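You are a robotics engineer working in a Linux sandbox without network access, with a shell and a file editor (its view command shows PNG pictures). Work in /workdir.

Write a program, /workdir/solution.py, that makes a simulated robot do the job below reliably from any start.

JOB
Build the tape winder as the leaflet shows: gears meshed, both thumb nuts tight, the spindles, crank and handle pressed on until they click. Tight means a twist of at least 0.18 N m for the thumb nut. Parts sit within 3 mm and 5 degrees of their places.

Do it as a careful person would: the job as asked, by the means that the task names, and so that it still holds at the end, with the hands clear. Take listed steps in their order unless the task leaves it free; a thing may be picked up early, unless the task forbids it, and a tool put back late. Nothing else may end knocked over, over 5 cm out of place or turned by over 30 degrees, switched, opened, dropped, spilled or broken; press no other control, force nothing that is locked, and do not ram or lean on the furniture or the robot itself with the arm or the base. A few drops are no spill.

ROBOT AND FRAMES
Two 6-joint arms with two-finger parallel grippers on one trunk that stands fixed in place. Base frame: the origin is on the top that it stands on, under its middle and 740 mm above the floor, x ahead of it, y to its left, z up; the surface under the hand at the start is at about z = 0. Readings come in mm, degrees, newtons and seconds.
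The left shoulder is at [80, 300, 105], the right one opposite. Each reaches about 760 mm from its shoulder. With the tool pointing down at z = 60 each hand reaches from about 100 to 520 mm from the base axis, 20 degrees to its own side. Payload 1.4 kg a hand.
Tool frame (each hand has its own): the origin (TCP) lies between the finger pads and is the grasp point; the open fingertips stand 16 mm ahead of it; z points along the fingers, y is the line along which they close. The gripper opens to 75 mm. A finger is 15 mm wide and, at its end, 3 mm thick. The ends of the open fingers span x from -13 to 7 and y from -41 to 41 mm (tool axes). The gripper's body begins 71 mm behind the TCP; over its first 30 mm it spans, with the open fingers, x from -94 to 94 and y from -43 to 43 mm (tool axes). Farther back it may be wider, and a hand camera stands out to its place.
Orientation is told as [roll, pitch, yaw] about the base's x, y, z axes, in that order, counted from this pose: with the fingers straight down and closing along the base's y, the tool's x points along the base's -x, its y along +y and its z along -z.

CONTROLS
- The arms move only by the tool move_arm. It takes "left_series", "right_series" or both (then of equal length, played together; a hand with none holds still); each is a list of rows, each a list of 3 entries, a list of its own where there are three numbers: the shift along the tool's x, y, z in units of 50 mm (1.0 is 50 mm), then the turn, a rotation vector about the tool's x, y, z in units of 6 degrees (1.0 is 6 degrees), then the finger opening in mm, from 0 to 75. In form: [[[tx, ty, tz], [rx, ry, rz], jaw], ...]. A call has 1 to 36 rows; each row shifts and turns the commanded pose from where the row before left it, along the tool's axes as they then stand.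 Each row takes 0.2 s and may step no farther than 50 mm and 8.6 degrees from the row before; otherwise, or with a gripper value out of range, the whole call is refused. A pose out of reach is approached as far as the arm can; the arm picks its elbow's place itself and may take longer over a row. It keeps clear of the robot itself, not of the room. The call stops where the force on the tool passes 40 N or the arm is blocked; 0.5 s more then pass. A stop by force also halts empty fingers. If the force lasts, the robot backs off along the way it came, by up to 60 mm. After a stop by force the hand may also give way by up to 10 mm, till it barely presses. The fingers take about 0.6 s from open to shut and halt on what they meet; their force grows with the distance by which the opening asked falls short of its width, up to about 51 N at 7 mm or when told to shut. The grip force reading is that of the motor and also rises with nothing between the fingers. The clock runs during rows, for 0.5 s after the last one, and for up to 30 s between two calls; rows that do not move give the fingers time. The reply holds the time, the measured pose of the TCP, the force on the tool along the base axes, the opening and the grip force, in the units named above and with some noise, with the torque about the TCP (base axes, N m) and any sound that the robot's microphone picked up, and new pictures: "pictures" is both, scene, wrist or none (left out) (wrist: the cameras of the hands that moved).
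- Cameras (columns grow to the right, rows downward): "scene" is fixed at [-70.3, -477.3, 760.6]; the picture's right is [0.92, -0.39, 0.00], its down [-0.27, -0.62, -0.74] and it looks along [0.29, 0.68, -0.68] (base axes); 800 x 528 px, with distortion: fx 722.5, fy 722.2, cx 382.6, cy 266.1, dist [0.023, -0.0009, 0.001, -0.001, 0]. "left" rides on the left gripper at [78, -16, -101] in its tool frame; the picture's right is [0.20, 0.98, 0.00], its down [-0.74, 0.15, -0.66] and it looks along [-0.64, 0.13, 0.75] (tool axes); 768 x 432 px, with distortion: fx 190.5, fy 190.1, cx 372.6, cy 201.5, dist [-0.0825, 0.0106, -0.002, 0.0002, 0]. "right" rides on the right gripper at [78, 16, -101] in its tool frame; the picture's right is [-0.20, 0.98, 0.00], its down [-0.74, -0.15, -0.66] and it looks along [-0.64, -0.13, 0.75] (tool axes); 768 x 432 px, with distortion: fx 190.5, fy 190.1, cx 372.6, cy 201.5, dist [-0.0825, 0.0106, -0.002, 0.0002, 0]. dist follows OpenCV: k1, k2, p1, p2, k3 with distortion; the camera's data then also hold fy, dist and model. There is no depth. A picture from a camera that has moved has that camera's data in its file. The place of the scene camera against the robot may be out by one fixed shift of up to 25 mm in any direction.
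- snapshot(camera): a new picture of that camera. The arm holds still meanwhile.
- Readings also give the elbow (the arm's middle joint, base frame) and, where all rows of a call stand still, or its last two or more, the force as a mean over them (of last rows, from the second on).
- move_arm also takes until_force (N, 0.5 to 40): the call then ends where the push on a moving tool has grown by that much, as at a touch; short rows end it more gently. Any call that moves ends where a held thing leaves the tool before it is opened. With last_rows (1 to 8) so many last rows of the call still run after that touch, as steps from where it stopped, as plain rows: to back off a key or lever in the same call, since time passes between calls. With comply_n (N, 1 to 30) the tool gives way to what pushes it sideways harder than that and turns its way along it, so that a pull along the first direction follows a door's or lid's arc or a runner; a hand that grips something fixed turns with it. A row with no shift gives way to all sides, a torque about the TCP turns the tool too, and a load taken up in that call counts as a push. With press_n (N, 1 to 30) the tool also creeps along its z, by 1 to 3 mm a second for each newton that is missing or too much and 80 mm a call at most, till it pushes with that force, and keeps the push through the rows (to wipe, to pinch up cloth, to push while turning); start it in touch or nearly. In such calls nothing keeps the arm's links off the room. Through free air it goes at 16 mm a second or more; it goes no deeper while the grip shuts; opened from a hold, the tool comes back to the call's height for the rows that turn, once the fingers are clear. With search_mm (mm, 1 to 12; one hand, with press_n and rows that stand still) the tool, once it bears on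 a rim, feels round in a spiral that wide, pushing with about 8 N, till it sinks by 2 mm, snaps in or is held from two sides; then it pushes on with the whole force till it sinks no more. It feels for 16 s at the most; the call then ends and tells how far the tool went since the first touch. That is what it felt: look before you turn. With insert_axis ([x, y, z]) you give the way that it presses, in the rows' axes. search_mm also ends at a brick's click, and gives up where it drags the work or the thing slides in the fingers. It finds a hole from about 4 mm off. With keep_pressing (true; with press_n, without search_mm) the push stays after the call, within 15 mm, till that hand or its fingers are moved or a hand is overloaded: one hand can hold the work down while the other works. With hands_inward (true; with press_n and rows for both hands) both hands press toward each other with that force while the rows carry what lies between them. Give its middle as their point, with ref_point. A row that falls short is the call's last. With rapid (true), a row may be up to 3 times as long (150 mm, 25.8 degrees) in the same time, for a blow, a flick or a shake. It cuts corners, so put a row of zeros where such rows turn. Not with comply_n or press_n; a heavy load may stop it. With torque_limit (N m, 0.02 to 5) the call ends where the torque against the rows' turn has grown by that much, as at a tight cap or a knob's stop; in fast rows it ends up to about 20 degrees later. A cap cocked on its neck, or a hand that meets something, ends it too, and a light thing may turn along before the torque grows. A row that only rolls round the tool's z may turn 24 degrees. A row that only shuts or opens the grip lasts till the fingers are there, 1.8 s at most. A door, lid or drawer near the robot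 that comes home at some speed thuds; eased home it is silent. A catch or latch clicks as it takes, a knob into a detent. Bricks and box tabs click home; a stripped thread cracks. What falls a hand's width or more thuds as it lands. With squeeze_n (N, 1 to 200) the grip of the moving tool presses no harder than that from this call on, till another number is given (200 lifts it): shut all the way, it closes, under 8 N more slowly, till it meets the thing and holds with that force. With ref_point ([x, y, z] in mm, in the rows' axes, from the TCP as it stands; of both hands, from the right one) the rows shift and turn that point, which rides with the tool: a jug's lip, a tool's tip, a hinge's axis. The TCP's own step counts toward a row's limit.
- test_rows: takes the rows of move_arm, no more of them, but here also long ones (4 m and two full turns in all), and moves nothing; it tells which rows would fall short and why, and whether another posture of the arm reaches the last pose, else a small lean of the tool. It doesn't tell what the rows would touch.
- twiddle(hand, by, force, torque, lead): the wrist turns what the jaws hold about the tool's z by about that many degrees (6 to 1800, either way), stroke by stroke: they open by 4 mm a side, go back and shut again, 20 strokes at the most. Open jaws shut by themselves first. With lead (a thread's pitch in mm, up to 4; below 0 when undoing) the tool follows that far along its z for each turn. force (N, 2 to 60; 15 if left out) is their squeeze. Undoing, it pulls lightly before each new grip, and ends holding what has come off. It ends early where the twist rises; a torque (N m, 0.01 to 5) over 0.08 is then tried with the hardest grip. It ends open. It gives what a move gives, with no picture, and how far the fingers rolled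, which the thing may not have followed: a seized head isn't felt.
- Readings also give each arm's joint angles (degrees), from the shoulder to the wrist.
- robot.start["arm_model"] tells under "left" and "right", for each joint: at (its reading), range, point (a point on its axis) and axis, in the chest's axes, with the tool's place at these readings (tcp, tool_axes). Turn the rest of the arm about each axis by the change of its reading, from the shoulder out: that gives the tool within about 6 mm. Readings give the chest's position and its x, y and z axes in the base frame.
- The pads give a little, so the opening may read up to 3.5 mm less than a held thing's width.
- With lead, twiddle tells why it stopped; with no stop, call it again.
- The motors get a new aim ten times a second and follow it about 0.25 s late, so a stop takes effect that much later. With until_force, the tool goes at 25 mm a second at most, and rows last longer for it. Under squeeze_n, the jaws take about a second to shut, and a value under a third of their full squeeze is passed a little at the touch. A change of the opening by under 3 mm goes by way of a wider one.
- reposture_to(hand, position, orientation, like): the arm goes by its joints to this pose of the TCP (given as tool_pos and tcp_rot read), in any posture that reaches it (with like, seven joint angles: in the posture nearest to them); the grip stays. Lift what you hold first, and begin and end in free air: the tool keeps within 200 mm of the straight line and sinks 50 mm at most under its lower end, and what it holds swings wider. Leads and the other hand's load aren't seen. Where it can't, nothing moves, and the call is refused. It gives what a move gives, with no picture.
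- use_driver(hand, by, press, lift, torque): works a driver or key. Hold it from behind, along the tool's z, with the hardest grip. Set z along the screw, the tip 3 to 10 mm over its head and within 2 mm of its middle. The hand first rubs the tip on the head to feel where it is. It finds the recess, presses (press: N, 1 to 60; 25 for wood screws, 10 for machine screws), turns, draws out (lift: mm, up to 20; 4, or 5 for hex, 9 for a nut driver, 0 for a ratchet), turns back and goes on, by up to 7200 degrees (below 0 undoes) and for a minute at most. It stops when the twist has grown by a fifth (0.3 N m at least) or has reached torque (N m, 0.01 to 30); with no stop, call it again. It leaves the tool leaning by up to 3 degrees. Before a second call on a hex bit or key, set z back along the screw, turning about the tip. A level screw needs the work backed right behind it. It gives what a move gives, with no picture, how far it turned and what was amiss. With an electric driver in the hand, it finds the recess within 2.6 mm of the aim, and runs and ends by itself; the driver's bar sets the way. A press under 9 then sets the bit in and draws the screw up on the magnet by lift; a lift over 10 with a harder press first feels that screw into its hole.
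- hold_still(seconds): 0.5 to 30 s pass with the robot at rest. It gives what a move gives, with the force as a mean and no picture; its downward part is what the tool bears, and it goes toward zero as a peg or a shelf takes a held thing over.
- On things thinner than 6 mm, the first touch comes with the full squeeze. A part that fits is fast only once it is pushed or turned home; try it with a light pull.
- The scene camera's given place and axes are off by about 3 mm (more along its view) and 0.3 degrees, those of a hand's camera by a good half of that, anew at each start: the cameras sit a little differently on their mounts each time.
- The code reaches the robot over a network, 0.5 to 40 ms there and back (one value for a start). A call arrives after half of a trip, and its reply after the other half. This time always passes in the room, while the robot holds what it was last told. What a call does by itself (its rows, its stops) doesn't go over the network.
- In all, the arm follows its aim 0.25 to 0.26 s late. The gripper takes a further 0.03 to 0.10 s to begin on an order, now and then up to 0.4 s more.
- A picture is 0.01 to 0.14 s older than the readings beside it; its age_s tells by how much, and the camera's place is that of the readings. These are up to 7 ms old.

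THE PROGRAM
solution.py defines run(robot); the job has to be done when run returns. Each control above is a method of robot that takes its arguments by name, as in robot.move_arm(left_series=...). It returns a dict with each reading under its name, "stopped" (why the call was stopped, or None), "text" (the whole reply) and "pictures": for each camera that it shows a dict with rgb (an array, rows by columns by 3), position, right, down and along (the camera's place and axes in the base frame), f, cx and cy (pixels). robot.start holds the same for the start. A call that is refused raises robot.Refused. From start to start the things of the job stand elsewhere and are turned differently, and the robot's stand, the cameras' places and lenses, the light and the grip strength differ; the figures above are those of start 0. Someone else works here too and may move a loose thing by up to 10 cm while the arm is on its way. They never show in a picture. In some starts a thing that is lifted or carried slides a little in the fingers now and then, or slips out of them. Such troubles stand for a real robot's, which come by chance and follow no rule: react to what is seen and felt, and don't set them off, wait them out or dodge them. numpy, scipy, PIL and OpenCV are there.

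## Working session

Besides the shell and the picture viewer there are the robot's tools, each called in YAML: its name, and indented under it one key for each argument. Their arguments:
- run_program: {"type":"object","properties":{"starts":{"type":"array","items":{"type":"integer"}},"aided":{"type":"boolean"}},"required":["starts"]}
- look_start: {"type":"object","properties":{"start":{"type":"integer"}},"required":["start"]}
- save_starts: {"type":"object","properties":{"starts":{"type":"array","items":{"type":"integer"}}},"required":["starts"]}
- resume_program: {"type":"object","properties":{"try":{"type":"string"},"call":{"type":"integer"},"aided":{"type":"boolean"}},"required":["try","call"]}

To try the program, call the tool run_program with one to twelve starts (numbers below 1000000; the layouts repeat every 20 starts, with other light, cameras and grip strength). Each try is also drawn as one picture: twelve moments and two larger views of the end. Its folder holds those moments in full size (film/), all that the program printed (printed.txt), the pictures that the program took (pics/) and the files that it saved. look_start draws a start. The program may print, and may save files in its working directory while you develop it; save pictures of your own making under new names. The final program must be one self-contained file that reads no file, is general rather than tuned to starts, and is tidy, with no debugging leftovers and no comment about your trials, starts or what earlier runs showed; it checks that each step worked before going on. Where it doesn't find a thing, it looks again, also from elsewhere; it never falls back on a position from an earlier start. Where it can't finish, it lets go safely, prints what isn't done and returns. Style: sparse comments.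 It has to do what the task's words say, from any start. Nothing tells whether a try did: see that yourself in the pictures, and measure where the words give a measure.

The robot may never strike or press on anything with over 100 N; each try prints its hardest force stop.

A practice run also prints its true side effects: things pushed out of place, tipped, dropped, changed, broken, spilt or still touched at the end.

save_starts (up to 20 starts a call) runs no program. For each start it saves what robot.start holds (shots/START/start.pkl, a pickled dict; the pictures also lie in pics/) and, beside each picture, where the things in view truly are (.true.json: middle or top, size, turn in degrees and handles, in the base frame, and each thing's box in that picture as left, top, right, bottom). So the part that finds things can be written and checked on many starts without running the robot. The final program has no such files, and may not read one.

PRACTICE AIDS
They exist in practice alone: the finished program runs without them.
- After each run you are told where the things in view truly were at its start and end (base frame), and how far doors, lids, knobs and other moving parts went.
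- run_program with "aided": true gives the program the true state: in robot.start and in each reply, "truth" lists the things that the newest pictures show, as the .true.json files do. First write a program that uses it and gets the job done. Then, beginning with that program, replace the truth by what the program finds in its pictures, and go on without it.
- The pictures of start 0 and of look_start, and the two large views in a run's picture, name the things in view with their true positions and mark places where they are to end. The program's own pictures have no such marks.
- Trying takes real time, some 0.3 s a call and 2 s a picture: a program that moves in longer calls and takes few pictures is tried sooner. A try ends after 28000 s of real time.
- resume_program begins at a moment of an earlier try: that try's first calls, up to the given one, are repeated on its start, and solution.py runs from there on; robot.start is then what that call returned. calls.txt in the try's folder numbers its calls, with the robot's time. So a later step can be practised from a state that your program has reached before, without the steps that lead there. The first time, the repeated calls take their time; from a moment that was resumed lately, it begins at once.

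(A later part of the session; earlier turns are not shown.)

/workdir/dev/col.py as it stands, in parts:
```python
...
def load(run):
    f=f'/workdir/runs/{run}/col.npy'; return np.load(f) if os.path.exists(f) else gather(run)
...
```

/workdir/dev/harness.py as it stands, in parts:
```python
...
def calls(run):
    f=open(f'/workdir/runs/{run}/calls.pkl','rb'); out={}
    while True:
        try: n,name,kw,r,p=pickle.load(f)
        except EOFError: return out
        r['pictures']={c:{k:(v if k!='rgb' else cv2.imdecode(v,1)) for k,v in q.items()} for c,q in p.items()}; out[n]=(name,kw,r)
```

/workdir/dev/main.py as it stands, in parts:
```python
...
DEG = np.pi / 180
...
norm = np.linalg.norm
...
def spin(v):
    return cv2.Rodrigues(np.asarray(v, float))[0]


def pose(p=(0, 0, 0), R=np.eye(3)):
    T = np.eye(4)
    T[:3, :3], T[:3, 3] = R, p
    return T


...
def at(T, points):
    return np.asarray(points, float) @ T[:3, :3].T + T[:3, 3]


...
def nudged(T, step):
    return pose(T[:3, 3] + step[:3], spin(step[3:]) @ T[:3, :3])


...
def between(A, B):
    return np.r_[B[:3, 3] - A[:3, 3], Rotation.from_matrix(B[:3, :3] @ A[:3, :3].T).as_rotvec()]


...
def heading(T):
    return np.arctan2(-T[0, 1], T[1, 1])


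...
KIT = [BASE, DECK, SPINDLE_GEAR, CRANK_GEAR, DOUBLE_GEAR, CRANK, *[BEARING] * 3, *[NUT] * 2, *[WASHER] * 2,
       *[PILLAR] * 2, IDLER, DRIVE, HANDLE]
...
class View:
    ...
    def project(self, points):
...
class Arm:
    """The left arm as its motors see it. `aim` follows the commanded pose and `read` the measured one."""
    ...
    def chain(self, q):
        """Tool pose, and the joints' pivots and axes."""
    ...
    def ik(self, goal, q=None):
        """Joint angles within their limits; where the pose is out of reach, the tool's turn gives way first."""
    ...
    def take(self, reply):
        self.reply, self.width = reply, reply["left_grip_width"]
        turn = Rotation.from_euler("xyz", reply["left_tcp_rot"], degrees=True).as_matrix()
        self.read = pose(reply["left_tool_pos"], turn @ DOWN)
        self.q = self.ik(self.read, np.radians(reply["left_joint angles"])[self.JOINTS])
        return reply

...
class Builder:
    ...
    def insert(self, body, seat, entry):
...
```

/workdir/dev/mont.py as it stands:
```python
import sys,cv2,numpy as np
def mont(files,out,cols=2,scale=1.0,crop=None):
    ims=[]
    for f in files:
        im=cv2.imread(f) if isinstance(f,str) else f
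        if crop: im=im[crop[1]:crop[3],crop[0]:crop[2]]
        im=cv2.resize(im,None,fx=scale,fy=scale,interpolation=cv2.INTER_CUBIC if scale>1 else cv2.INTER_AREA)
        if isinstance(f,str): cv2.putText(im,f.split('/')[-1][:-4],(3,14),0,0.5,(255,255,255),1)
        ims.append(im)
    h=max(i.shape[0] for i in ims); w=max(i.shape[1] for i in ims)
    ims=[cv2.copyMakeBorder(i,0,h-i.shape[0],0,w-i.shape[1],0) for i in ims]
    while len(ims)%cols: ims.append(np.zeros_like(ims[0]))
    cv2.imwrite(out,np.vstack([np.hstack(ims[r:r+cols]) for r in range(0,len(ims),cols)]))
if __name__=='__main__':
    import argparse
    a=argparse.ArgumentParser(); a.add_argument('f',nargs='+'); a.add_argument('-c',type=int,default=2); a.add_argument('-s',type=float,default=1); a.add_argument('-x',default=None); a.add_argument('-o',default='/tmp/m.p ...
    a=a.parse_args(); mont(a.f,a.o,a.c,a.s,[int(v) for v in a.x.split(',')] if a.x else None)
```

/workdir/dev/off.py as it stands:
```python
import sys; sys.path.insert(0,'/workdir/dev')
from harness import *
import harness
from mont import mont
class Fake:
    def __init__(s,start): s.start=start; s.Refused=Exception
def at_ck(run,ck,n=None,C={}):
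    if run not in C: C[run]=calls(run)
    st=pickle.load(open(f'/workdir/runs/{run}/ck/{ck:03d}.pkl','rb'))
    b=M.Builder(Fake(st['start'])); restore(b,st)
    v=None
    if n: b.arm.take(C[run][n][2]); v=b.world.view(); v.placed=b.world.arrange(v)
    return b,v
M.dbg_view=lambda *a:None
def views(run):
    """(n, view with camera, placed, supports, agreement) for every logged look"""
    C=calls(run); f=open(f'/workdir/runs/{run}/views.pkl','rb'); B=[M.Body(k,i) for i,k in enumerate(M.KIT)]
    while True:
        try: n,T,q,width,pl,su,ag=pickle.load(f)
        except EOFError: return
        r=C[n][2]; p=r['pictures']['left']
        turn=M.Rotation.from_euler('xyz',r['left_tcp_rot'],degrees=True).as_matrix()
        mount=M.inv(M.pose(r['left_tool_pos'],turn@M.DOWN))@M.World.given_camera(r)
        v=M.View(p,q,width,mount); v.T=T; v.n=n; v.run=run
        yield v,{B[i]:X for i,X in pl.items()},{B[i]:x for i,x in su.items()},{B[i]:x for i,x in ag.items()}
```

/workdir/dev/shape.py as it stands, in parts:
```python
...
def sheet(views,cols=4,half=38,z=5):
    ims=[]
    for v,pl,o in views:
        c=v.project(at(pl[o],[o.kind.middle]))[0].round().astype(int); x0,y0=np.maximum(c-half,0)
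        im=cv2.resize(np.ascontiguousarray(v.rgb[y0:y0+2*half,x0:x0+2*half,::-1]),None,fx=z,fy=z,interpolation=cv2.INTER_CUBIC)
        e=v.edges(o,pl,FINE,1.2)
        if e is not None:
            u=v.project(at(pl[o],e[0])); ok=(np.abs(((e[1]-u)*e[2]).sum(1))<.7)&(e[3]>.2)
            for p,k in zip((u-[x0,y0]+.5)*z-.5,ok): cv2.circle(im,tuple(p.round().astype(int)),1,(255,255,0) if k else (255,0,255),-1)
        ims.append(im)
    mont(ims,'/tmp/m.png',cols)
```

```bash
cd /workdir; cat > dev/lag2.py <<'E'
import sys; sys.path.insert(0,'/workdir/dev')
from off import *
from main import *
def series(run):
    C=calls(run); a=Arm(Fake(pickle.load(open(f'/workdir/runs/{run}/start.pkl','rb')))); aim=a.read; qa=a.q; way=np.zeros(6); out=[]; since=0
    for n in sorted(C):
        name,kw,r=C[n]; path=[aim]; hist=[qa]
        for row in kw['left_series']:
            aim=aim@pose(np.array(row[0])*50,spin(np.array(row[1])*6*DEG)); path.append(aim); hist.append(a.ik(aim,hist[-1]))
        a.take(r); qa=hist[-1]; H=np.array(hist)
        if r['stopped']:
            k=int(r['stopped'].split('row ')[1].split()[0]); 
            if 'measured one' in r['stopped']: aim=a.read
            else:
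                A,B=path[max(k-1,0)],path[k]; d=between(A,B); t=(a.read-A)[:3,3]@d[:3]/(d[:3]@d[:3]); aim=nudged(A,d*t)
            qa=a.ik(aim,a.q); since+=1; way[:]=0; continue
        for j in range(6):
            d=H[-1,j]-H[:,j]; big=np.flatnonzero(np.abs(d)>2.2*Arm.LAG[j]); 
            way[j]=np.sign(d[big[-1]]) if len(big) and (d[big[-1]:]*np.sign(d[big[-1]])>-.05*DEG).all() else 0
        _,piv,_=a.chain(a.q); o=norm(piv[:,:2]-piv[0,:2],axis=1)
        out.append(np.r_[n,since,(qa-a.q)/DEG,way,o[3]-o[1],o[3]-o[2],a.q/DEG,r['left_force'],r['left_torque']])
    return np.array(out)
if __name__=='__main__':
    for run in sys.argv[1:]:
        D=series(run); print(run)
        for j in range(6):
            for s in (1,-1):
                m=D[:,8+j]==s
                if m.sum()<4: continue
                X=np.c_[np.ones(m.sum()),(D[m,14]-300)/100]; c=np.linalg.lstsq(X,D[m,2+j],rcond=None)[0]
                print('  j',j,'dir',s,'n',m.sum(),'mean/slope',c.round(2),'sd %.2f'%np.std(D[m,2+j]-X@c),end=' |')
            print()
E
python3 dev/lag2.py 009_start20 009_start24; python3 - <<'E'
import sys; sys.path.insert(0,'/workdir/dev')
from off import *
from main import *
for run in ('009_start20','009_start24'):
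    for v,pl,su,ag in views(run):
        if v.n in (5,6,) or (run[-1]=='4' and v.n in (43,56,64,65,69,71,84,99,109,113,119,124)):
            h={o.index:round(heading(T)/DEG,1) for o,T in pl.items()}; print(run,v.n,[h.get(i) for i in range(5)])
E
```

```text
009_start20
  j 0 dir 1 n 8 mean/slope [ 0.06 -0.09] sd 0.12 |
  j 1 dir 1 n 17 mean/slope [ 1.11 -0.03] sd 0.26 |  j 1 dir -1 n 38 mean/slope [-0.29 -0.5 ] sd 0.30 |
  j 2 dir 1 n 58 mean/slope [-0.14  0.17] sd 0.49 |  j 2 dir -1 n 19 mean/slope [-1.26  0.11] sd 0.52 |
  j 3 dir 1 n 19 mean/slope [ 1.4  -0.12] sd 0.55 |  j 3 dir -1 n 58 mean/slope [ 0.41 -0.28] sd 0.55 |
  j 4 dir 1 n 14 mean/slope [0.44 1.27] sd 0.44 |  j 4 dir -1 n 9 mean/slope [0.89 0.8 ] sd 0.43 |
  j 5 dir 1 n 14 mean/slope [0.92 1.34] sd 0.52 |  j 5 dir -1 n 41 mean/slope [-0.25  0.3 ] sd 0.40 |
009_start24
  j 0 dir 1 n 8 mean/slope [ 0.03 -0.03] sd 0.13 |  j 0 dir -1 n 10 mean/slope [-0.34 -0.01] sd 0.24 |
  j 1 dir 1 n 39 mean/slope [0.89 0.01] sd 0.34 |  j 1 dir -1 n 28 mean/slope [-0.29 -0.23] sd 0.35 |
  j 2 dir 1 n 55 mean/slope [-0.12  0.29] sd 0.62 |  j 2 dir -1 n 31 mean/slope [-1.19  0.5 ] sd 0.73 |
  j 3 dir 1 n 27 mean/slope [ 1.24 -0.42] sd 0.47 |  j 3 dir -1 n 50 mean/slope [ 0.55 -0.22] sd 0.44 |
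  j 4 dir 1 n 6 mean/slope [ 0.63 -0.1 ] sd 0.58 |
  j 5 dir 1 n 9 mean/slope [ 0.34 -0.05] sd 0.27 |  j 5 dir -1 n 9 mean/slope [-0.65 -0.  ] sd 0.12 |Traceback (most recent call last):
  File "<stdin>", line 5, in <module>
  File "/workdir/dev/off.py", line 25, in views
    yield v,{B[i]:X for i,X in pl.items()},{B[i]:x for i,x in su.items()},{B[i]:x for i,x in ag.items()}
                                                                           ~^^^
IndexError: list index out of range
```

```bash
cd /workdir; sed -i 's/B=\[M.Body(k,i) for i,k in enumerate(M.KIT)\]/B=[M.Body(k,i) for i,k in enumerate(M.KIT+[None])]/' dev/off.py; python3 dev/col.py 009_start20 009_start24 | sed 's/  */ /g'; python3 - <<'E'
import sys; sys.path.insert(0,'/workdir/dev')
from lag2 import *
D=series('009_start24')
for r in D[:40]: print(int(r[0]),int(r[1]),' '.join('%5.2f%s'%(x,' +-'[int(s)]) for x,s in zip(r[2:8],r[8:14])),int(r[14]))
for run in ('009_start20','009_start24'):
    for v,pl,su,ag in views(run):
        if v.n in (5,6,) or (run[-1]=='4' and v.n in (43,56,64,65,69,71,84,99,109,113,119,124)):
            h={o.index:round(float(heading(T)/DEG),1) for o,T in pl.items()}; print(run,v.n,[h.get(i) for i in range(5)])
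E
```

```text
009_start20 wood [[159.0, 131.0, 91.0], [172.0, 142.0, 100.0], [185.0, 154.0, 108.0]]
WOOD 37739 ok 0.98 h [31. 36. 39. 41. 42.] s [0.32 0.36 0.39 0.46 0.49] v [ 81. 149. 206. 227. 238.]
GREY 12430 ok 0.99 h [ 21. 36. 69. 228. 286.] s [0.01 0.02 0.07 0.24 0.34] v [ 40. 63. 121. 180. 246.]
RED 1734 ok 0.99 h [-5. -3. 1. 6. 12.] s [0.54 0.6 0.7 0.76 0.8 ] v [ 84. 105. 158. 193. 216.]
ORANGE 2910 ok 0.93 h [ 5. 13. 19. 26. 28.] s [0.6 0.68 0.76 0.81 0.82] v [ 81. 112. 172. 238. 248.]
YELLOW 2183 ok 0.69 h [30. 33. 43. 47. 48.] s [0.6 0.66 0.73 0.8 0.83] v [ 72. 87. 170. 222. 235.]
GREEN 11130 ok 0.99 h [106. 122. 130. 140. 150.] s [0.39 0.44 0.54 0.59 0.61] v [ 56. 71. 123. 157. 173.]
TEAL 1820 ok 0.96 h [134. 170. 175. 187. 205.] s [0.22 0.42 0.6 0.78 0.86] v [ 33. 45. 144. 167. 192.]
BLUE 1582 ok 0.95 h [217. 218. 220. 224. 233.] s [0.15 0.41 0.62 0.68 0.73] v [ 59. 75. 119. 165. 184.]
PURPLE 16024 ok 0.93 h [249. 262. 271. 276. 285.] s [0.23 0.4 0.5 0.59 0.7 ] v [ 41. 66. 134. 164. 191.]
009_start24 wood [[169.0, 137.0, 93.0], [183.0, 149.0, 104.0], [202.0, 166.0, 115.0]]
WOOD 43808 ok 0.97 h [28. 35. 39. 41. 43.] s [0.31 0.35 0.39 0.46 0.49] v [ 81. 149. 201. 226. 237.]
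GREY 13174 ok 0.97 h [ 26. 35. 46. 226. 287.] s [0.01 0.02 0.09 0.27 0.33] v [ 47. 73. 130. 179. 249.]
RED 2033 ok 0.99 h [-25. -10. -2. 4. 10.] s [0.47 0.6 0.7 0.76 0.79] v [ 49. 74. 130. 181. 197.]
ORANGE 7033 ok 0.87 h [ 1. 11. 19. 24. 27.] s [0.52 0.58 0.71 0.78 0.8 ] v [ 75. 108. 169. 229. 248.]
YELLOW 3629 ok 0.78 h [30. 35. 44. 47. 49.] s [0.44 0.58 0.71 0.78 0.81] v [ 53. 74. 158. 214. 233.]
GREEN 6196 ok 0.98 h [ 88. 111. 128. 133. 145.] s [0.35 0.42 0.5 0.57 0.59] v [ 51. 64. 133. 165. 188.]
TEAL 5768 ok 0.97 h [149. 173. 176. 185. 200.] s [0.25 0.41 0.62 0.74 0.84] v [ 40. 56. 137. 173. 195.]
BLUE 1584 ok 0.95 h [218. 219. 221. 227. 240.] s [0.15 0.39 0.64 0.71 0.75] v [ 55. 72. 110. 157. 186.]
PURPLE 1737 ok 0.99 h [264. 267. 274. 286. 299.] s [0.34 0.42 0.49 0.58 0.66] v [ 70. 78. 151. 177. 188.]
1 0  0.14+ -0.57-  0.43+  0.40+  0.50+  0.29+ 256
2 0  0.15+  0.93+ -1.10-  0.76+  0.19  -0.69- 385
3 0 -0.45- -0.73-  0.43+ -0.12- -0.21  -0.60- 275
4 0 -0.11- -0.43-  0.15+  0.64  -0.17   0.54+ 231
5 0 -0.18-  0.53+ -0.66-  0.32+ -0.37  -0.53- 307
6 0 -0.17+  0.39+ -0.67- -0.42-  0.18+ -0.16+ 240
7 0 -0.29   0.58+  0.41+ -0.25-  0.07  -0.36  362
8 0 -0.11   0.79+  0.04+ -0.01-  0.29   0.07  361
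9 0 -0.08   0.63   0.32+ -0.13-  0.30   0.01  362
10 0 -0.08   0.66   0.24  -0.07   0.30   0.00  362
11 0 -0.07   0.46   0.23  -0.06   0.30   0.02  362
12 0  0.01  -0.84- -1.07-  0.74+  0.40   0.08  362
13 0 -0.39   0.58+  0.41+ -0.47-  0.21  -0.27  295
14 0 -0.48   0.60+  0.14+ -0.08-  0.05  -0.19  294
16 1 -0.48   0.50  -0.46   0.79   0.52  -0.20  293
17 1 -0.48  -0.09- -1.29-  1.36+  0.42  -0.21  293
18 1 -0.71   0.94+  0.55+  0.16-  0.11  -0.55  416
19 1 -0.70   1.14+  0.07+  0.47-  0.01  -0.56  414
20 1 -0.70   1.04   0.51+  0.13-  0.01  -0.56  414
21 1 -0.70   1.04   0.52   0.22   0.00  -0.57  414
22 1 -0.66   0.81   0.59   0.08   0.01  -0.52  415
23 1 -0.66  -0.59- -0.91-  0.98+  0.02  -0.62  415
24 1 -0.76   0.81+  0.11+  0.37-  0.53  -0.27  272
25 1 -0.78   0.78+  0.26+  0.35-  0.48  -0.50  271
27 2 -0.71   0.48  -0.33   0.94   0.35  -0.44  271
28 2 -0.70  -0.03- -1.24-  1.44+  0.43  -0.43  270
29 2 -0.63   0.20- -1.38-  1.24+  0.41  -0.37  270
30 2 -0.18+  0.69+ -0.10-  0.00+  0.10+ -0.47- 389
31 2 -0.58-  0.96+  0.88-  0.00+  0.22+  0.09+ 434
32 2 -0.60   0.73+  0.22   0.00  -0.40  -0.29  451
33 2 -0.52  -0.62-  0.28+  0.36- -0.11  -0.50  452
34 2 -0.61  -0.47-  0.22+  0.28- -0.02  -0.21  448
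35 2 -0.61   0.30  -0.47+  0.83- -0.02  -0.21  448
36 2 -0.58   0.27  -0.43   0.82  -0.02  -0.18  448
37 2 -0.59   0.22  -0.38-  0.72+ -0.00  -0.19  448
38 2 -0.82   0.77+  0.14+  0.45-  0.25  -0.54  252
39 2 -0.72   0.84+  0.37+  0.20-  0.24  -0.62  257
41 3 -0.69   0.50  -0.23   0.98   1.35  -0.59  257
42 3 -0.81  -0.13- -1.13-  1.58+  0.74- -0.52  257
43 3 -0.68   0.14- -1.23-  1.39+  0.73  -0.39  257
009_start20 5 [-1.3, -9.5, -9.3, -3.0, -2.6]
009_start20 6 [-1.3, -9.6, -9.3, -3.0, -3.1]
009_start24 5 [-8.4, 1.8, 2.6, -5.5, -5.0]
009_start24 6 [-8.3, 2.0, 2.7, -5.3, -4.8]
009_start24 56 [-8.4, 2.0, -48.2, -4.9, -4.7]
009_start24 64 [-8.4, 2.0, -48.3, -101.6, -4.9]
009_start24 65 [-8.4, 2.0, -48.3, -101.6, -4.6]
009_start24 69 [-8.5, 2.1, -48.3, -101.6, -3.9]
009_start24 71 [-8.4, 2.0, -48.3, -101.6, -20.0]
009_start24 84 [-8.4, 2.0, -38.9, -107.9, -3.2]
009_start24 99 [-8.2, 2.1, -36.7, -107.7, -3.1]
009_start24 109 [-8.2, 2.1, -35.3, -107.7, -3.7]
009_start24 113 [-8.2, 2.1, -35.3, -108.6, -5.2]
009_start24 119 [-8.1, 2.1, -35.2, -108.2, -5.1]
009_start24 124 [-8.1, 2.1, -34.6, -108.4, -5.2]
```

```bash
cd /workdir; python3 - <<'E'
import sys; sys.path.insert(0,'/workdir/dev')
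from off import *
from main import *
ims=[]
for run,ns in (('009_start20',{7:2,47:2,3:13}),('009_start24',{28:6,38:2,71:2,17:3,119:15})):
    for v,pl,su,ag in views(run):
        if v.n in ns:
            o=[b for b in pl if b.index==ns[v.n]]
            T=pl[o[0]] if o else last[ns[v.n]]; k=KIT[ns[v.n]]
            c=v.project(at(T,[k.middle]))[0].round().astype(int); x0,y0=np.maximum(c-38,0)
            im=cv2.resize(np.ascontiguousarray(v.rgb[y0:y0+76,x0:x0+76,::-1]),None,fx=4,fy=4,interpolation=cv2.INTER_CUBIC)
            h=cv2.convexHull(((v.project(at(T,k.points))-[x0,y0]+.5)*4).astype('i4')); cv2.polylines(im,[h],True,(255,255,0)); cv2.putText(im,f'{v.n} {c}',(3,14),0,.5,(255,255,255),1); ims.append(im)
        last={**globals().get('last',{}),**{b.index:T for b,T in pl.items()}}
mont(ims,'/tmp/m.png',4)
E
```

```text
Traceback (most recent call last):
  File "<stdin>", line 11, in <module>
cv2.error: OpenCV(4.12.0) /io/opencv/modules/imgproc/src/resize.cpp:4208: error: (-215:Assertion failed) !ssize.empty() in function 'resize'
```

```bash
cd /workdir; ls; wc -l src/*.py dev/*.py; cat src/a_geo.py src/b_parts.py
```

```text
dev
pics
runs
shots
solution.py
src
start0
    85 src/a_geo.py
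   124 src/b_parts.py
   215 src/c_view.py
   124 src/d_arm.py
   314 src/e_world.py
   354 src/f_job.py
    52 dev/ba.py
    13 dev/build.py
    26 dev/col.py
    40 dev/geo.py
    49 dev/harness.py
    22 dev/kin.py
    11 dev/lag.py
    32 dev/lag2.py
  1216 dev/main.py
    30 dev/model.py
    17 dev/mont.py
    25 dev/off.py
     9 dev/plot.py
    55 dev/shape.py
    12 dev/show.py
    26 dev/t1.py
   176 dev/vis.py
    35 dev/x0.py
    28 dev/x1.py
    34 dev/x2.py
  3124 total
"""Builds the tape winder with the left arm, guided by its wrist camera.

A Kalman filter fits edge models of the parts to every picture and, along with their poses, learns
how the arm truly stands against its readings. Lengths are in mm.
"""
import cv2
import numpy as np
from scipy.spatial.transform import Rotation

DEG = np.pi / 180
DOWN = np.diag([-1., 1., -1.])
UP = np.array([0., 0., 1.])
norm = np.linalg.norm


class Trouble(Exception):
    pass


def spin(v):
    return cv2.Rodrigues(np.asarray(v, float))[0]


def pose(p=(0, 0, 0), R=np.eye(3)):
    T = np.eye(4)
    T[:3, :3], T[:3, 3] = R, p
    return T


def upright(p, yaw=0.):
    return pose(p, spin(UP * yaw))


def tool_pose(p, yaw=0., lean=0.):
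    return pose(p, spin(UP * yaw) @ spin([0, -lean, 0]) @ DOWN)


def at(T, points):
    return np.asarray(points, float) @ T[:3, :3].T + T[:3, 3]


def inv(T):
    return pose(-T[:3, :3].T @ T[:3, 3], T[:3, :3].T)


def nudged(T, step):
    return pose(T[:3, 3] + step[:3], spin(step[3:]) @ T[:3, :3])


def raised(T, height):
    return pose(T[:3, 3] + UP * height, T[:3, :3])


def between(A, B):
    return np.r_[B[:3, 3] - A[:3, 3], Rotation.from_matrix(B[:3, :3] @ A[:3, :3].T).as_rotvec()]


def line(start, goal, pace=30., turn=6.):
    step = between(start, goal)
    count = int(max(norm(step[:3]) / pace, norm(step[3:]) / (turn * DEG))) + 1
    return [nudged(start, step * (i + 1) / count) for i in range(count)]


def heading(T):
    return np.arctan2(-T[0, 1], T[1, 1])


def wrap(angle, period=2 * np.pi):
    return (angle + period / 2) % period - period / 2


def frame(position, axes):
    u, _, vt = np.linalg.svd(np.array(axes, float).T)
    return pose(position, u @ vt)


def lever(point):
    """Carries a twist about the origin over to the point."""
    M = np.eye(6)
    M[:3, 3:] = np.cross(np.eye(3), point).T
    return M


def spread(shift, turn):
    return np.r_[np.broadcast_to(shift, 3), np.broadcast_to(turn, 3) * DEG].astype(float)


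# ---------------------------------------------------------------- the kit

ANY, WOOD, GREY, RED, ORANGE, YELLOW, GREEN, TEAL, BLUE, PURPLE, OTHER = range(-1, 10)
COARSE, FINE, TEETH = 1, 2, 4


class Solid:
    """An upright cylinder, gear or (with two sizes) box."""

    def __init__(self, colour, size, z0, z1, x=0., y=0., teeth=0, edges=COARSE | FINE):
        self.colour, self.size, self.z0, self.z1, self.x, self.y = colour, size, z0, z1, x, y
        self.teeth, self.edges, self.round = teeth, edges, np.isscalar(size)

    def rim(self):
        """Points round the solid, with their tangents."""
        if self.round:
            count = max(12, int(self.size * 2.4))
            a = np.arange(count) * 2 * np.pi / count
            return np.c_[np.cos(a), np.sin(a)] * self.size + [self.x, self.y], np.c_[-np.sin(a), np.cos(a)]
        corners = np.array([(1, 1), (-1, 1), (-1, -1), (1, -1)]) * self.size + [self.x, self.y]
        points, tangents = [], []
        for a, b in zip(corners, np.roll(corners, -1, 0)):
            count = max(1, int(norm(b - a) / 3.5))
            points += [a + (b - a) * (i + .5) / count for i in range(count)]
            tangents += [(b - a) / norm(b - a)] * count
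        return np.array(points), np.array(tangents)

    def outline(self, eye):
        """Rows of point, tangent and use for every edge that may show from the eye."""
        p, t = self.rim()
        flat = self.z1 - self.z0 < .2
        ones = np.ones(len(p))
        rows = [np.c_[p, ones * z, t, ones * 0, ones * self.edges] for z in ([self.z1] if flat else [self.z0, self.z1])]
        if self.round and not flat:
            dx, dy = eye[0] - self.x, eye[1] - self.y
            side = np.arccos(min(1, self.size / (np.hypot(dx, dy) + 1e-6)))
            count = int(np.clip((self.z1 - self.z0) / 2.5, 1, 12))
            for a in np.arctan2(dy, dx) + np.array([-side, side]):
                x, y = self.x + self.size * np.cos(a), self.y + self.size * np.sin(a)
                rows.append([(x, y, z, 0, 0, 1, self.edges)
                             for z in self.z0 + (self.z1 - self.z0) * (np.arange(count) + .5) / count])
        for side in (-1, 1) if self.teeth else ():
            r = self.teeth
            a = np.arange(r) * 2 * np.pi / r + side * 1.24 / r
            rows.append(np.c_[r * np.cos(a), r * np.sin(a), 0 * a + self.z1,
                              np.cos(a - side * .35), np.sin(a - side * .35), 0 * a, 0 * a + TEETH])
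        return np.vstack(rows)

    def hit(self, eye, rays):
        """Distance along each ray to the solid (inf where it misses), and whether it meets a flat end."""
        z = np.sort((np.array([[self.z0], [self.z1]]) - eye[2]) / rays[:, 2], 0)
        o, d = eye[:2] - [self.x, self.y], rays[:, :2]
        if self.round:
            a, b = (d * d).sum(1), d @ o
            root = b * b - a * (o @ o - self.size ** 2)
            half = np.sqrt(np.maximum(root, 0))
            near, far = (-b - half) / a, np.where(root > 0, (half - b) / a, -1)
        else:
            lo, hi = (-np.array(self.size) - o) / d, (np.array(self.size) - o) / d
            near, far = np.minimum(lo, hi).max(1), np.maximum(lo, hi).min(1)
        enter = np.maximum(near, z[0])
        return np.where((enter < np.minimum(far, z[1])) & (enter > 0), enter, np.inf), z[0] > near


def spot(radius, z, x=0., y=0., colour=ANY):
    return Solid(colour, radius, z - .1, z + .01 + .1 / radius, x, y)


def gear(colour, teeth, z0, z1):
    return Solid(colour, teeth + .8, z0, z1, teeth=teeth, edges=COARSE)


class Kind:
    """A sort of part: its solids, the height it is laid out at, and where the fingertips hold it."""

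    def __init__(self, name, colour, solids, rest=9., width=0., tips=0., turns=False):
        self.name, self.colour, self.solids, self.rest = name, colour, solids, rest
        self.width, self.tips, self.turns = width, tips, turns
        self.teeth = solids[0].teeth
        self.points = np.vstack([np.c_[p, np.full(len(p), z)] for s in solids for p in [s.rim()[0]]
                                 for z in np.linspace(s.z0, s.z1, 2 + int((s.z1 - s.z0) / 5))])
        self.height = max(s.z1 for s in solids)
        self.middle = (self.points.min(0) + self.points.max(0)) / 2
        self.radius = norm(self.points - self.middle, axis=1).max() + 1


STUDS = [(30.2, -21.25), (-6.7, -42.5), (-43.6, -63.75)]
RODS = [(30.3, -68.), (30.3, 68.)]
PLATE, ROD_TOP, CRANK_ARM, PEG = 16., 74.6, 33.9, 21.2

BASE = Kind("base", GREY, [Solid(GREY, (72.9, 102.6), 4, PLATE), Solid(GREY, (74.8, 103.4), 0, 4)]
            + [Solid(GREY, r, PLATE, z, *p) for p in STUDS for r, z in ((5.8, 16.7), (3.3, 23.2))]
            + [Solid(GREY, 3.85, PLATE, ROD_TOP, *p) for p in RODS], rest=0., turns=True)
BEARING = Kind("bearing", RED, [Solid(ANY, 10.8, 0, 7), spot(9.2, 7, colour=RED), spot(6.1, 7)],
               rest=15., width=22, tips=1.)
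SPINDLE_GEAR = Kind("spindle gear", YELLOW, [gear(YELLOW, 16, 12, 20.4), Solid(YELLOW, 13.5, 0, 12),
                                             Solid(YELLOW, 5.95, 20.4, 40.7), Solid(YELLOW, 2.9, 40.7, 46)],
                    width=12, tips=23.)
CRANK_GEAR = Kind("crank gear", ORANGE, [gear(ORANGE, 26, 0, 10.4), Solid(ORANGE, 10, 10.4, 28.5),
                                         Solid(ORANGE, 4.95, 28.5, 38)], width=20, tips=13.)
DOUBLE_GEAR = Kind("double gear", TEAL, [gear(TEAL, 26, 12, 20.1), Solid(TEAL, 16.8, 0, 12, edges=COARSE),
                                         Solid(TEAL, 9.8, 20.1, 28)], width=20, tips=21.3)
PILLAR = Kind("pillar", GREY, [Solid(GREY, 8, 0, 34), spot(4.2, 34)], width=16, tips=16.)
DECK = Kind("deck", PURPLE, [Solid(PURPLE, (27, 84), 0, 8.1), Solid(PURPLE, 3, 8.1, 13, 0, PEG), spot(7.1, 8.1, 0, -21.3)]
            + [Solid(PURPLE, (27, 2.55), 8.1, 16, 0, y) for y in (-45.1, 45.1)]
            + [spot(4.55, 8.1, 0, y) for y in (-68.1, 68.1)], rest=18., width=54, tips=-1., turns=True)
WASHER = Kind("washer", GREY, [Solid(GREY, 11.95, 0, 2), spot(4.2, 2)], rest=18., width=24, tips=-3.)
NUT = Kind("thumb nut", GREEN, [Solid(GREEN, 12.8, 3.8, 14), Solid(GREEN, 8, 0, 3.8, edges=0), spot(4.2, 14)],
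           width=26, tips=7.)
IDLER, DRIVE = (Kind(name, colour, [Solid(colour, 7.95, 0, 8.2), Solid(colour, 3.97, 8.2, 21)], width=8, tips=9.5)
                for name, colour in (("idler spindle", BLUE), ("drive spindle", RED)))
CRANK = Kind("crank", GREEN, [Solid(GREEN, 11, 0, 12.6), spot(5.25, 12.6), Solid(GREEN, (7, 20.4), 0, 8.2, 0, -20.4),
                              Solid(GREEN, 3.5, 8.2, 19.3, 0, -CRANK_ARM)], width=22, tips=2., turns=True)
HANDLE = Kind("handle", ORANGE, [Solid(ORANGE, 9.05, 0, 21), Solid(ORANGE, 7.5, 21, 24)], width=18, tips=8.)
KIT = [BASE, DECK, SPINDLE_GEAR, CRANK_GEAR, DOUBLE_GEAR, CRANK, *[BEARING] * 3, *[NUT] * 2, *[WASHER] * 2,
       *[PILLAR] * 2, IDLER, DRIVE, HANDLE]

# One finger in tool axes, y counted from its pad: the line that shows against the table, and its bulk.
FINGER_LINE = np.array([(7, 17.5, -35), (7, 7, -10), (7, 3, 15.5), (7, 0, 16), (-5.5, 0, 16), (-17, 0, 2), (-25, 0, -10)])
FINGER_BULK = np.array([[(7, 0, 16), (7, 3, 16), (-5.5, 0, 16), (-17, 0, 2), (7, 7, -10), (7, 0, -10), (-25, 0, -10)],
                        [(7, 7, -10), (7, 0, -10), (-25, 0, -10), (7, 26, -55), (7, 26, -65), (7, 0, -65), (-45, 0, -45)]])
TIP = 16.
```

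```bash
cd /workdir; cat src/c_view.py src/d_arm.py
```

```text
# ---------------------------------------------------------------- pictures

def colour_map(rgb):
    """Labels each pixel with a colour of the kit, taking the wood in view as the white balance."""
    x = rgb[:260:3, ::3].reshape(-1, 3) + 1.
    warm, cool = np.log(x[:, 0] / x[:, 1]), np.log(x[:, 2] / x[:, 1])
    woody = (x[:, 1] > 60) & (x[:, 0] < 254) & (warm > 0) & (warm < .45) & (cool < -.15) & (cool > -.8)
    usual = np.array([205., 172., 118.])
    gain = usual / np.median(x[woody], 0) if woody.sum() > 200 else 1.
    balanced = (cv2.GaussianBlur(rgb.astype("f4"), (0, 0), .7) * gain).astype("f4")
    h, s, v = cv2.split(cv2.cvtColor(balanced, cv2.COLOR_RGB2HSV))
    labels = np.full(h.shape, OTHER, "u1")
    labels[(h > 24) & (h < 52)] = WOOD
    labels[(s < .31) | ((h > 170) & (h < 260) & (s < .42))] = GREY
    for colour, lo, hi, least in ((RED, 320, 375, .3), (ORANGE, 15, 24, .45), (ORANGE, 8, 28, .62), (YELLOW, 38, 62, .58),
                                  (GREEN, 85, 155, .3), (TEAL, 155, 198, .25), (BLUE, 205, 245, .5), (PURPLE, 252, 305, .3)):
        labels[((h - lo) % 360 < hi - lo) & (s > least) & (v > 30)] = colour
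    cross = cv2.getStructuringElement(cv2.MORPH_CROSS, (3, 3))
    for colour, fringe in ((RED, (ORANGE, OTHER)), (GREEN, (OTHER,)), (TEAL, (GREY, OTHER)), (BLUE, (GREY, OTHER)), (PURPLE, (OTHER,))):
        labels[(cv2.dilate((labels == colour).astype("u1"), cross) > 0) & np.isin(labels, fringe)] = colour
    return labels


def sample(image, uv, mode=cv2.INTER_LINEAR):
    uv = uv.astype("f4")
    if uv.ndim == 2:
        return cv2.remap(image, uv[:, None, 0], uv[:, None, 1], mode)[:, 0]
    return cv2.remap(image, uv[..., 0], uv[..., 1], mode)


class View:
    """A wrist picture; `T` is the camera's present best pose."""

    def __init__(self, picture, q, width, mount):
        self.rgb, self.q, self.width = picture["rgb"], q, width
        self.K = np.array([[picture["f"], 0, picture["cx"]], [0, picture["fy"], picture["cy"]], [0, 0, 1]])
        self.dist = np.array(picture["dist"], float)
        self.light = cv2.GaussianBlur(self.rgb.astype("f4") ** 2 / 255, (0, 0), .6)
        self.labels = colour_map(self.rgb)
        self.T = mount
        free = np.zeros(self.labels.shape, "u1")
        free[1:262, 1:-1] = 1
        for side in (-1, 1):
            for piece in FINGER_BULK:
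                corners = self.project((piece + [0, width / 2, 0]) * [1, side, 1])
                cv2.fillConvexPoly(free, cv2.convexHull(np.round(corners).astype("i4")), 0)
        self.free = cv2.distanceTransform(free, cv2.DIST_L2, 3)

    @property
    def eye(self):
        return self.T[:3, 3]

    def project(self, points):
        Q = (points - self.eye) @ self.T[:3, :3]
        x, y = (Q[:, :2] / np.maximum(Q[:, 2:], 1e-3)).T
        r = np.minimum(x * x + y * y, 9)
        k1, k2, p1, p2, k3 = self.dist
        g = 1 + r * (k1 + r * (k2 + r * k3))
        uv = np.c_[x * g + 2 * p1 * x * y + p2 * (r + 2 * x * x), y * g + p1 * (r + 2 * y * y) + 2 * p2 * x * y]
        return np.clip(uv * self.K.diagonal()[:2] + self.K[:2, 2], -5000, 5000)

    def rays(self, uv):
        xy = cv2.undistortPointsIter(np.asarray(uv, float).reshape(-1, 1, 2), self.K, self.dist, None, None, (1, 14, 0))
        d = np.c_[xy[:, 0], np.ones(len(xy))] @ self.T[:3, :3].T
        return d / norm(d, axis=1)[:, None]

    def on_level(self, uv, z):
        d = self.rays(uv)
        return self.eye + d * ((z - self.eye[2]) / np.minimum(d[:, 2:], -.05))

    def cast(self, uv, placed):
        """What each pixel should show: a code for body, solid and face (-1 for none), its distance and its colour."""
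        rays = self.rays(uv)
        code, depth, colour = np.full(len(rays), -1), np.full(len(rays), 1e4), np.full(len(rays), WOOD)
        for body, T in placed.items():
            to = at(T, body.kind.middle) - self.eye
            near = np.flatnonzero(to @ to - (rays @ to) ** 2 < body.kind.radius ** 2)
            if not len(near):
                continue
            eye, local = at(inv(T), self.eye), rays[near] @ T[:3, :3] + 1e-12
            for i, solid in enumerate(body.kind.solids):
                distance, end = solid.hit(eye, local)
                first = distance < depth[near]
                k = near[first]
                code[k], depth[k], colour[k] = body.index * 64 + i * 2 + end[first], distance[first], solid.colour
        return code, depth, colour

    def across(self, points, tangents):
        """Pixels of edge points, their normals in the picture, and which of them can be measured at all."""
        uv = self.project(points)
        t = self.project(points + tangents * .05) - uv
        length = norm(t, axis=1)
        Q = (points - self.eye) @ self.T[:3, :3]
        usable = (Q[:, 2] > 20) & (norm(Q[:, :2], axis=1) < 1.9 * Q[:, 2]) & (length > .01)
        return uv, t[:, ::-1] * [-1, 1] / (length[:, None] + 1e-12), usable

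    def colour_step(self, uv, normal, colour, reach, masked=True):
        """Offset along each normal to where the colour ends."""
        s = np.arange(-reach - 3, reach + 3.01)
        line = uv[:, None] + s[:, None] * normal[:, None]
        inside = np.where(sample(self.labels, line, cv2.INTER_NEAREST) == colour[:, None], 1., -1.)
        if masked:
            inside *= sample(self.free, line) > 1
        total = np.cumsum(np.c_[np.zeros(len(uv)), inside], 1)
        score, s = (2 * total[:, 3:-3] - total[:, :-6] - total[:, 6:]) / 6, s[2:-3] + .5
        best = (score - .3 * np.abs(s) / reach).argmax(1)
        return s[best], (score[np.arange(len(uv)), best] > .6) * 1.

    def light_step(self, uv, normal, reach, masked=True):
        """Offset along each normal to the nearest clear edge, and a weight for it."""
        s = np.arange(-reach - 1, reach + 1.01, .25)
        line = uv[:, None] + s[:, None] * normal[:, None]
        along = normal[:, None, ::-1] * [-.6, .6]
        profile = sum(sample(self.light, line + k * along) for k in (-1, 0, 1)) / 3
        slope = norm(profile[:, 4:] - profile[:, :-4], axis=2) / np.sqrt((profile.mean((1, 2)) + 4) / 64)[:, None]
        s = s[3:-3]
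        a, b, c = slope[:, :-2], slope[:, 1:-1], slope[:, 2:]
        peaks = np.where((b >= a) & (b > c), b, 0)
        if masked:
            peaks *= sample(self.free, line[:, 3:-3]) > 2.5
        best = np.arange(len(uv)), (peaks * np.exp(-.5 * (s / (reach + .5)) ** 2)).argmax(1)
        a, b, c, strength = a[best], b[best], c[best], peaks[best]
        offset = s[best[1]] + .25 * np.clip(.5 * (a - c) / np.minimum(a - 2 * b + c, -1e-6), -.5, .5)
        return offset, np.minimum(strength / 15, 1) * (strength > 3)

    def edges(self, body, placed, use, reach):
        """The body's clean visible edges: points in its own frame, where the picture has them, normals, weights."""
        T = placed[body]
        parts = [s.outline(at(inv(T), self.eye)) for s in body.kind.solids]
        rows, solid = np.vstack(parts), np.repeat(np.arange(len(parts)), [len(p) for p in parts])
        points, uses = at(T, rows[:, :3]), rows[:, 6].astype(int)
        uv, normal, keep = self.across(points, rows[:, 3:6] @ T[:3, :3].T)
        keep &= (uses & use > 0) & (sample(self.free, uv) > 3.5)
        if use != COARSE and body.kind is not BASE:
            keep &= (points[:, 2] > 10.5) | (rows[:, 2] > .1)
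        if not keep.any():
            return None
        rows, solid, points, uses, uv, normal = (a[keep] for a in (rows, solid, points, uses, uv, normal))
        probes = uv[:, None] + np.array([-1.6, -.25, .25, 1.6])[:, None] * normal[:, None]
        code, depth, colour = (a.reshape(-1, 4) for a in self.cast(probes.reshape(-1, 2), placed))
        gap = depth[:, 1:3] - norm(points - self.eye, axis=1)[:, None]
        own = (code[:, 1:3] // 2 == (body.index * 32 + solid)[:, None]).any(1)
        keep = own & (gap.max(1) > -1.2) & (gap.min(1) > -6) & (code[:, 0] == code[:, 1]) & (code[:, 2] == code[:, 3])
        keep &= (code[:, 1] != code[:, 2]) | (uses == TEETH)
        if body.kind is BASE:
            keep &= (solid > 1) | (code[:, 0] // 64 != code[:, 3] // 64)
        left, right = np.maximum(colour[:, 0], WOOD), np.maximum(colour[:, 3], WOOD)
        if use == COARSE:
            keep &= left != right
            normal = normal * np.where(left > right, 1, -1)[:, None]
        if not keep.any():
            return None
        uv, normal = uv[keep], normal[keep]
        if use == COARSE:
            offset, weight = self.colour_step(uv, normal, np.maximum(left, right)[keep], reach)
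        else:
            offset, weight = self.light_step(uv, normal, reach)
        return rows[keep, :3], uv + offset[:, None] * normal, normal, weight

    def finger_edges(self, tool, use, reach):
        """The same for the wide open fingers, where they show against wood."""
        found = []
        for side in (-1, 1):
            line = (FINGER_LINE + [0, 37.5, 0]) * [1, side, 1]
            local, tangents = np.hstack([[a + (b - a) * t, (b - a) / norm(b - a)] for i in (0, 1, 3, 4, 5)
                                         for a, b in [line[i:i + 2]] for t in np.linspace(.2, .8, int(norm(b - a) / 3))]
                                        ).reshape(2, -1, 3)
            uv, normal, _ = self.across(at(tool, local), tangents @ tool[:3, :3].T)
            normal *= side
            if use == COARSE:
                offset, weight = self.colour_step(uv, normal, np.full(len(uv), GREY), 6, False)
            else:
                offset, weight = self.light_step(uv, normal, reach, False)
            uv = uv + offset[:, None] * normal
            found.append((local, uv, normal, weight * (sample(self.labels, uv + 3 * normal, cv2.INTER_NEAREST) == WOOD)))
        return tuple(np.concatenate(a) for a in zip(*found))

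    def window(self, kind, T, margin=0, count=500):
        """A grid of unhidden pixels round where a part would show."""
        uv = self.project(at(T, kind.points))
        lo, hi = np.maximum(uv.min(0) - margin, 0), np.minimum(uv.max(0) + margin, [767, 262])
        if (hi <= lo).any() or (at(T, kind.middle) - self.eye) @ self.T[:3, 2] < 10:
            return np.zeros((0, 2))
        step = max(1., np.sqrt(np.prod(hi - lo) / count))
        grid = np.mgrid[lo[0]:hi[0]:step, lo[1]:hi[1]:step].reshape(2, -1).T
        return grid[sample(self.free, grid) > 2]

    def support(self, body, placed):
        """The share of the body's visible pixels that have its colour, or None if too little of it is in sight."""
        grid = self.window(body.kind, placed[body])
        if len(grid) < 20:
            return None
        code, _, colour = self.cast(grid, placed)
        own = (code // 64 == body.index) & (colour == body.kind.colour)
        if own.sum() < 20:
            return None
        return np.mean(sample(self.labels, grid[own], cv2.INTER_NEAREST) == body.kind.colour)

    def tooth_turn(self, body, placed):
        """The turn that brings a gear's model teeth onto those in the picture, or None if they don't show."""
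        T, teeth = placed[body], body.kind.teeth
        a = np.arange(teeth * 10) * 2 * np.pi / (teeth * 10)
        rim, disc = (at(T, np.c_[r * np.cos(a), r * np.sin(a), 0 * a + body.kind.solids[0].z1])
                     for r in (teeth, teeth - 4.5))
        uv = self.project(rim)
        fine = norm(np.roll(uv, 10, 0) - uv, axis=1) > 4
        clear = fine & (self.cast(uv, placed)[0] == body.index * 64 + 1) & (sample(self.free, uv) > 3)
        if clear.sum() < 50:
            return None
        gap = norm(np.sqrt(sample(self.light, uv)) - np.sqrt(sample(self.light, self.project(disc))), axis=1)
        gap = (gap - sum(np.roll(gap, k) for k in range(-5, 5)) / 10)[clear]
        wave = -(gap * np.exp(1j * teeth * a[clear])).sum()
        return np.angle(wave) / teeth if abs(wave) > .4 * np.abs(gap).sum() else None


# ---------------------------------------------------------------- the arm

class Arm:
    """The left arm as its motors see it. `aim` follows the commanded pose and `read` the measured one."""
    JOINTS = [0, 1, 3, 4, 5, 6]
    LAG = np.array([.2, .7, .45, .35, .2, .25]) * DEG

    def __init__(self, robot):
        self.robot, start = robot, robot.start
        model, chest = start["arm_model"]["left"], np.array(start["chest position"])
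        self.zero = np.radians(model["at"])[self.JOINTS]
        self.limits = np.radians(model["range"])[self.JOINTS].T + np.array([[3], [-3]]) * DEG
        self.pivots = np.array(model["point"])[self.JOINTS] + chest
        self.axes = np.array([a / norm(a) for a in np.array(model["axis"])[self.JOINTS]])
        self.home = frame(model["tcp"] + chest, model["tool_axes"])
        self.take(start)
        self.aim, self.jaw, self.load = self.read, 75., None

    def chain(self, q):
        """Tool pose, and the joints' pivots and axes."""
        T, pivots, axes = np.eye(4), [], []
        for pivot, axis, angle in zip(self.pivots, self.axes, q - self.zero):
            pivots.append(at(T, pivot))
            axes.append(T[:3, :3] @ axis)
            R = spin(axis * angle)
            T = T @ pose(pivot - R @ pivot, R)
        return T @ self.home, np.array(pivots), np.array(axes)

    def fk(self, q):
        return self.chain(q)[0]

    def radial(self, T):
        out = T[:2, 3] - self.pivots[0, :2]
        return np.arctan2(out[1], out[0])

    def ik(self, goal, q=None):
        """Joint angles within their limits; where the pose is out of reach, the tool's turn gives way first."""
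        if q is None:
            q = np.r_[-self.radial(goal), self.q[1:5], wrap(heading(goal) - self.radial(goal))]
        weights = np.array([1, 1, 1, 40, 40, 40])
        for _ in range(60):
            T, pivots, axes = self.chain(q)
            J = np.c_[np.cross(axes, T[:3, 3] - pivots), axes].T * weights[:, None]
            error = between(T, goal) * weights
            free = np.ones(6)
            for _ in range(2):
                A = J * free
                step = np.linalg.solve(A.T @ A + np.eye(6) * 4, A.T @ error)
                free *= ~(((q <= self.limits[0]) & (step < 0)) | ((q >= self.limits[1]) & (step > 0)))
            size = np.abs(step).max()
            q = np.clip(q + step * min(1, .3 / (size + 1e-12)), *self.limits)
            if size < 2e-6:
                break
        return q

    def take(self, reply):
        self.reply, self.width = reply, reply["left_grip_width"]
        turn = Rotation.from_euler("xyz", reply["left_tcp_rot"], degrees=True).as_matrix()
        self.read = pose(reply["left_tool_pos"], turn @ DOWN)
        self.q = self.ik(self.read, np.radians(reply["left_joint angles"])[self.JOINTS])
        return reply

    def play(self, aims, jaw=None, picture=False, **options):
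        """Commands the poses, one to a row."""
        self.jaw = self.jaw if jaw is None else float(np.clip(jaw, 0, 75))
        while aims:
            batch, aims, rows = aims[:36], aims[36:], []
            for aim in batch:
                step = between(np.eye(4), inv(self.aim) @ aim)
                rows.append([(step[:3] / 50).tolist(), (step[3:] / (6 * DEG)).tolist(), self.jaw])
                self.aim = aim
            reply = self.take(self.robot.move_arm(
                left_series=rows, pictures="wrist" if picture and not aims else "none", **options))
            if reply["stopped"]:
                self.aim = self.read
                break
        if self.load and abs(self.width + 1 - self.load) > 4.5:
            self.load = None
            raise Trouble("it is not in the fingers")
        return reply

    def wait(self, rows=1, **options):
        return self.play([self.aim] * rows, **options)

    def follow(self, angles, still=1, touching=False, **options):
        """Runs through the joint angles, leading each joint by as much as friction holds it back."""
        aims, last, lead = [self.aim], self.q, 0
        for q in angles:
            if q is not last:
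                lead = self.LAG * np.clip((q - last) / (.1 * DEG), -1, 1)
            aims += line(aims[-1], self.fk(q + lead), 45, 8)
            last = q
        reply = self.play(aims[1:] + aims[-1:] * still, **options)
        if not (touching or reply["stopped"]):
            self.aim = self.fk(self.q + lead)
        return reply

    def route(self, *goals, pace=30.):
        """Joint angles along straight lines through the goals."""
        angles = [self.q]
        for goal in goals:
            first, last = angles[-1], self.ik(goal)
            start = self.fk(first)
            turn = max(norm(between(start, goal)[3:]), abs(last[5] - first[5] - last[0] + first[0]))
            count = int(max(norm((goal - start)[:3, 3]) / pace, turn / (7 * DEG))) + 1
            for share in np.arange(1, count + 1) / count:
                q = first + (last - first) * share
                angles.append(self.ik(pose((start + (goal - start) * share)[:3, 3], self.fk(q)[:3, :3]), q))
        return angles[1:]

    def glide(self, goal, pace=5., **options):
        """A short straight move that first takes up the slack."""
        angles = self.route(goal, pace=pace)
        return self.follow([self.q + np.clip(angles[0] - self.q, -.1 * DEG, .1 * DEG)] + angles, **options)

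    def settle(self, goal, before=(), **options):
        """Comes down on the goal with every joint turning the same way each time, so that a repeat cancels its error."""
        q = self.ik(goal)
        above = self.ik(raised(goal, 10), q)
        way = np.where(np.abs(above - q) > .2 * DEG, np.sign(above - q), [1, 1, 1, 1, -1, 1])
        wide = np.clip(above + way * .9 * DEG, *self.limits + np.array([[-2], [2]]) * DEG)
        return self.follow([*before, wide, wide, above, above, (above + q) / 2, q], still=2, **options)
```

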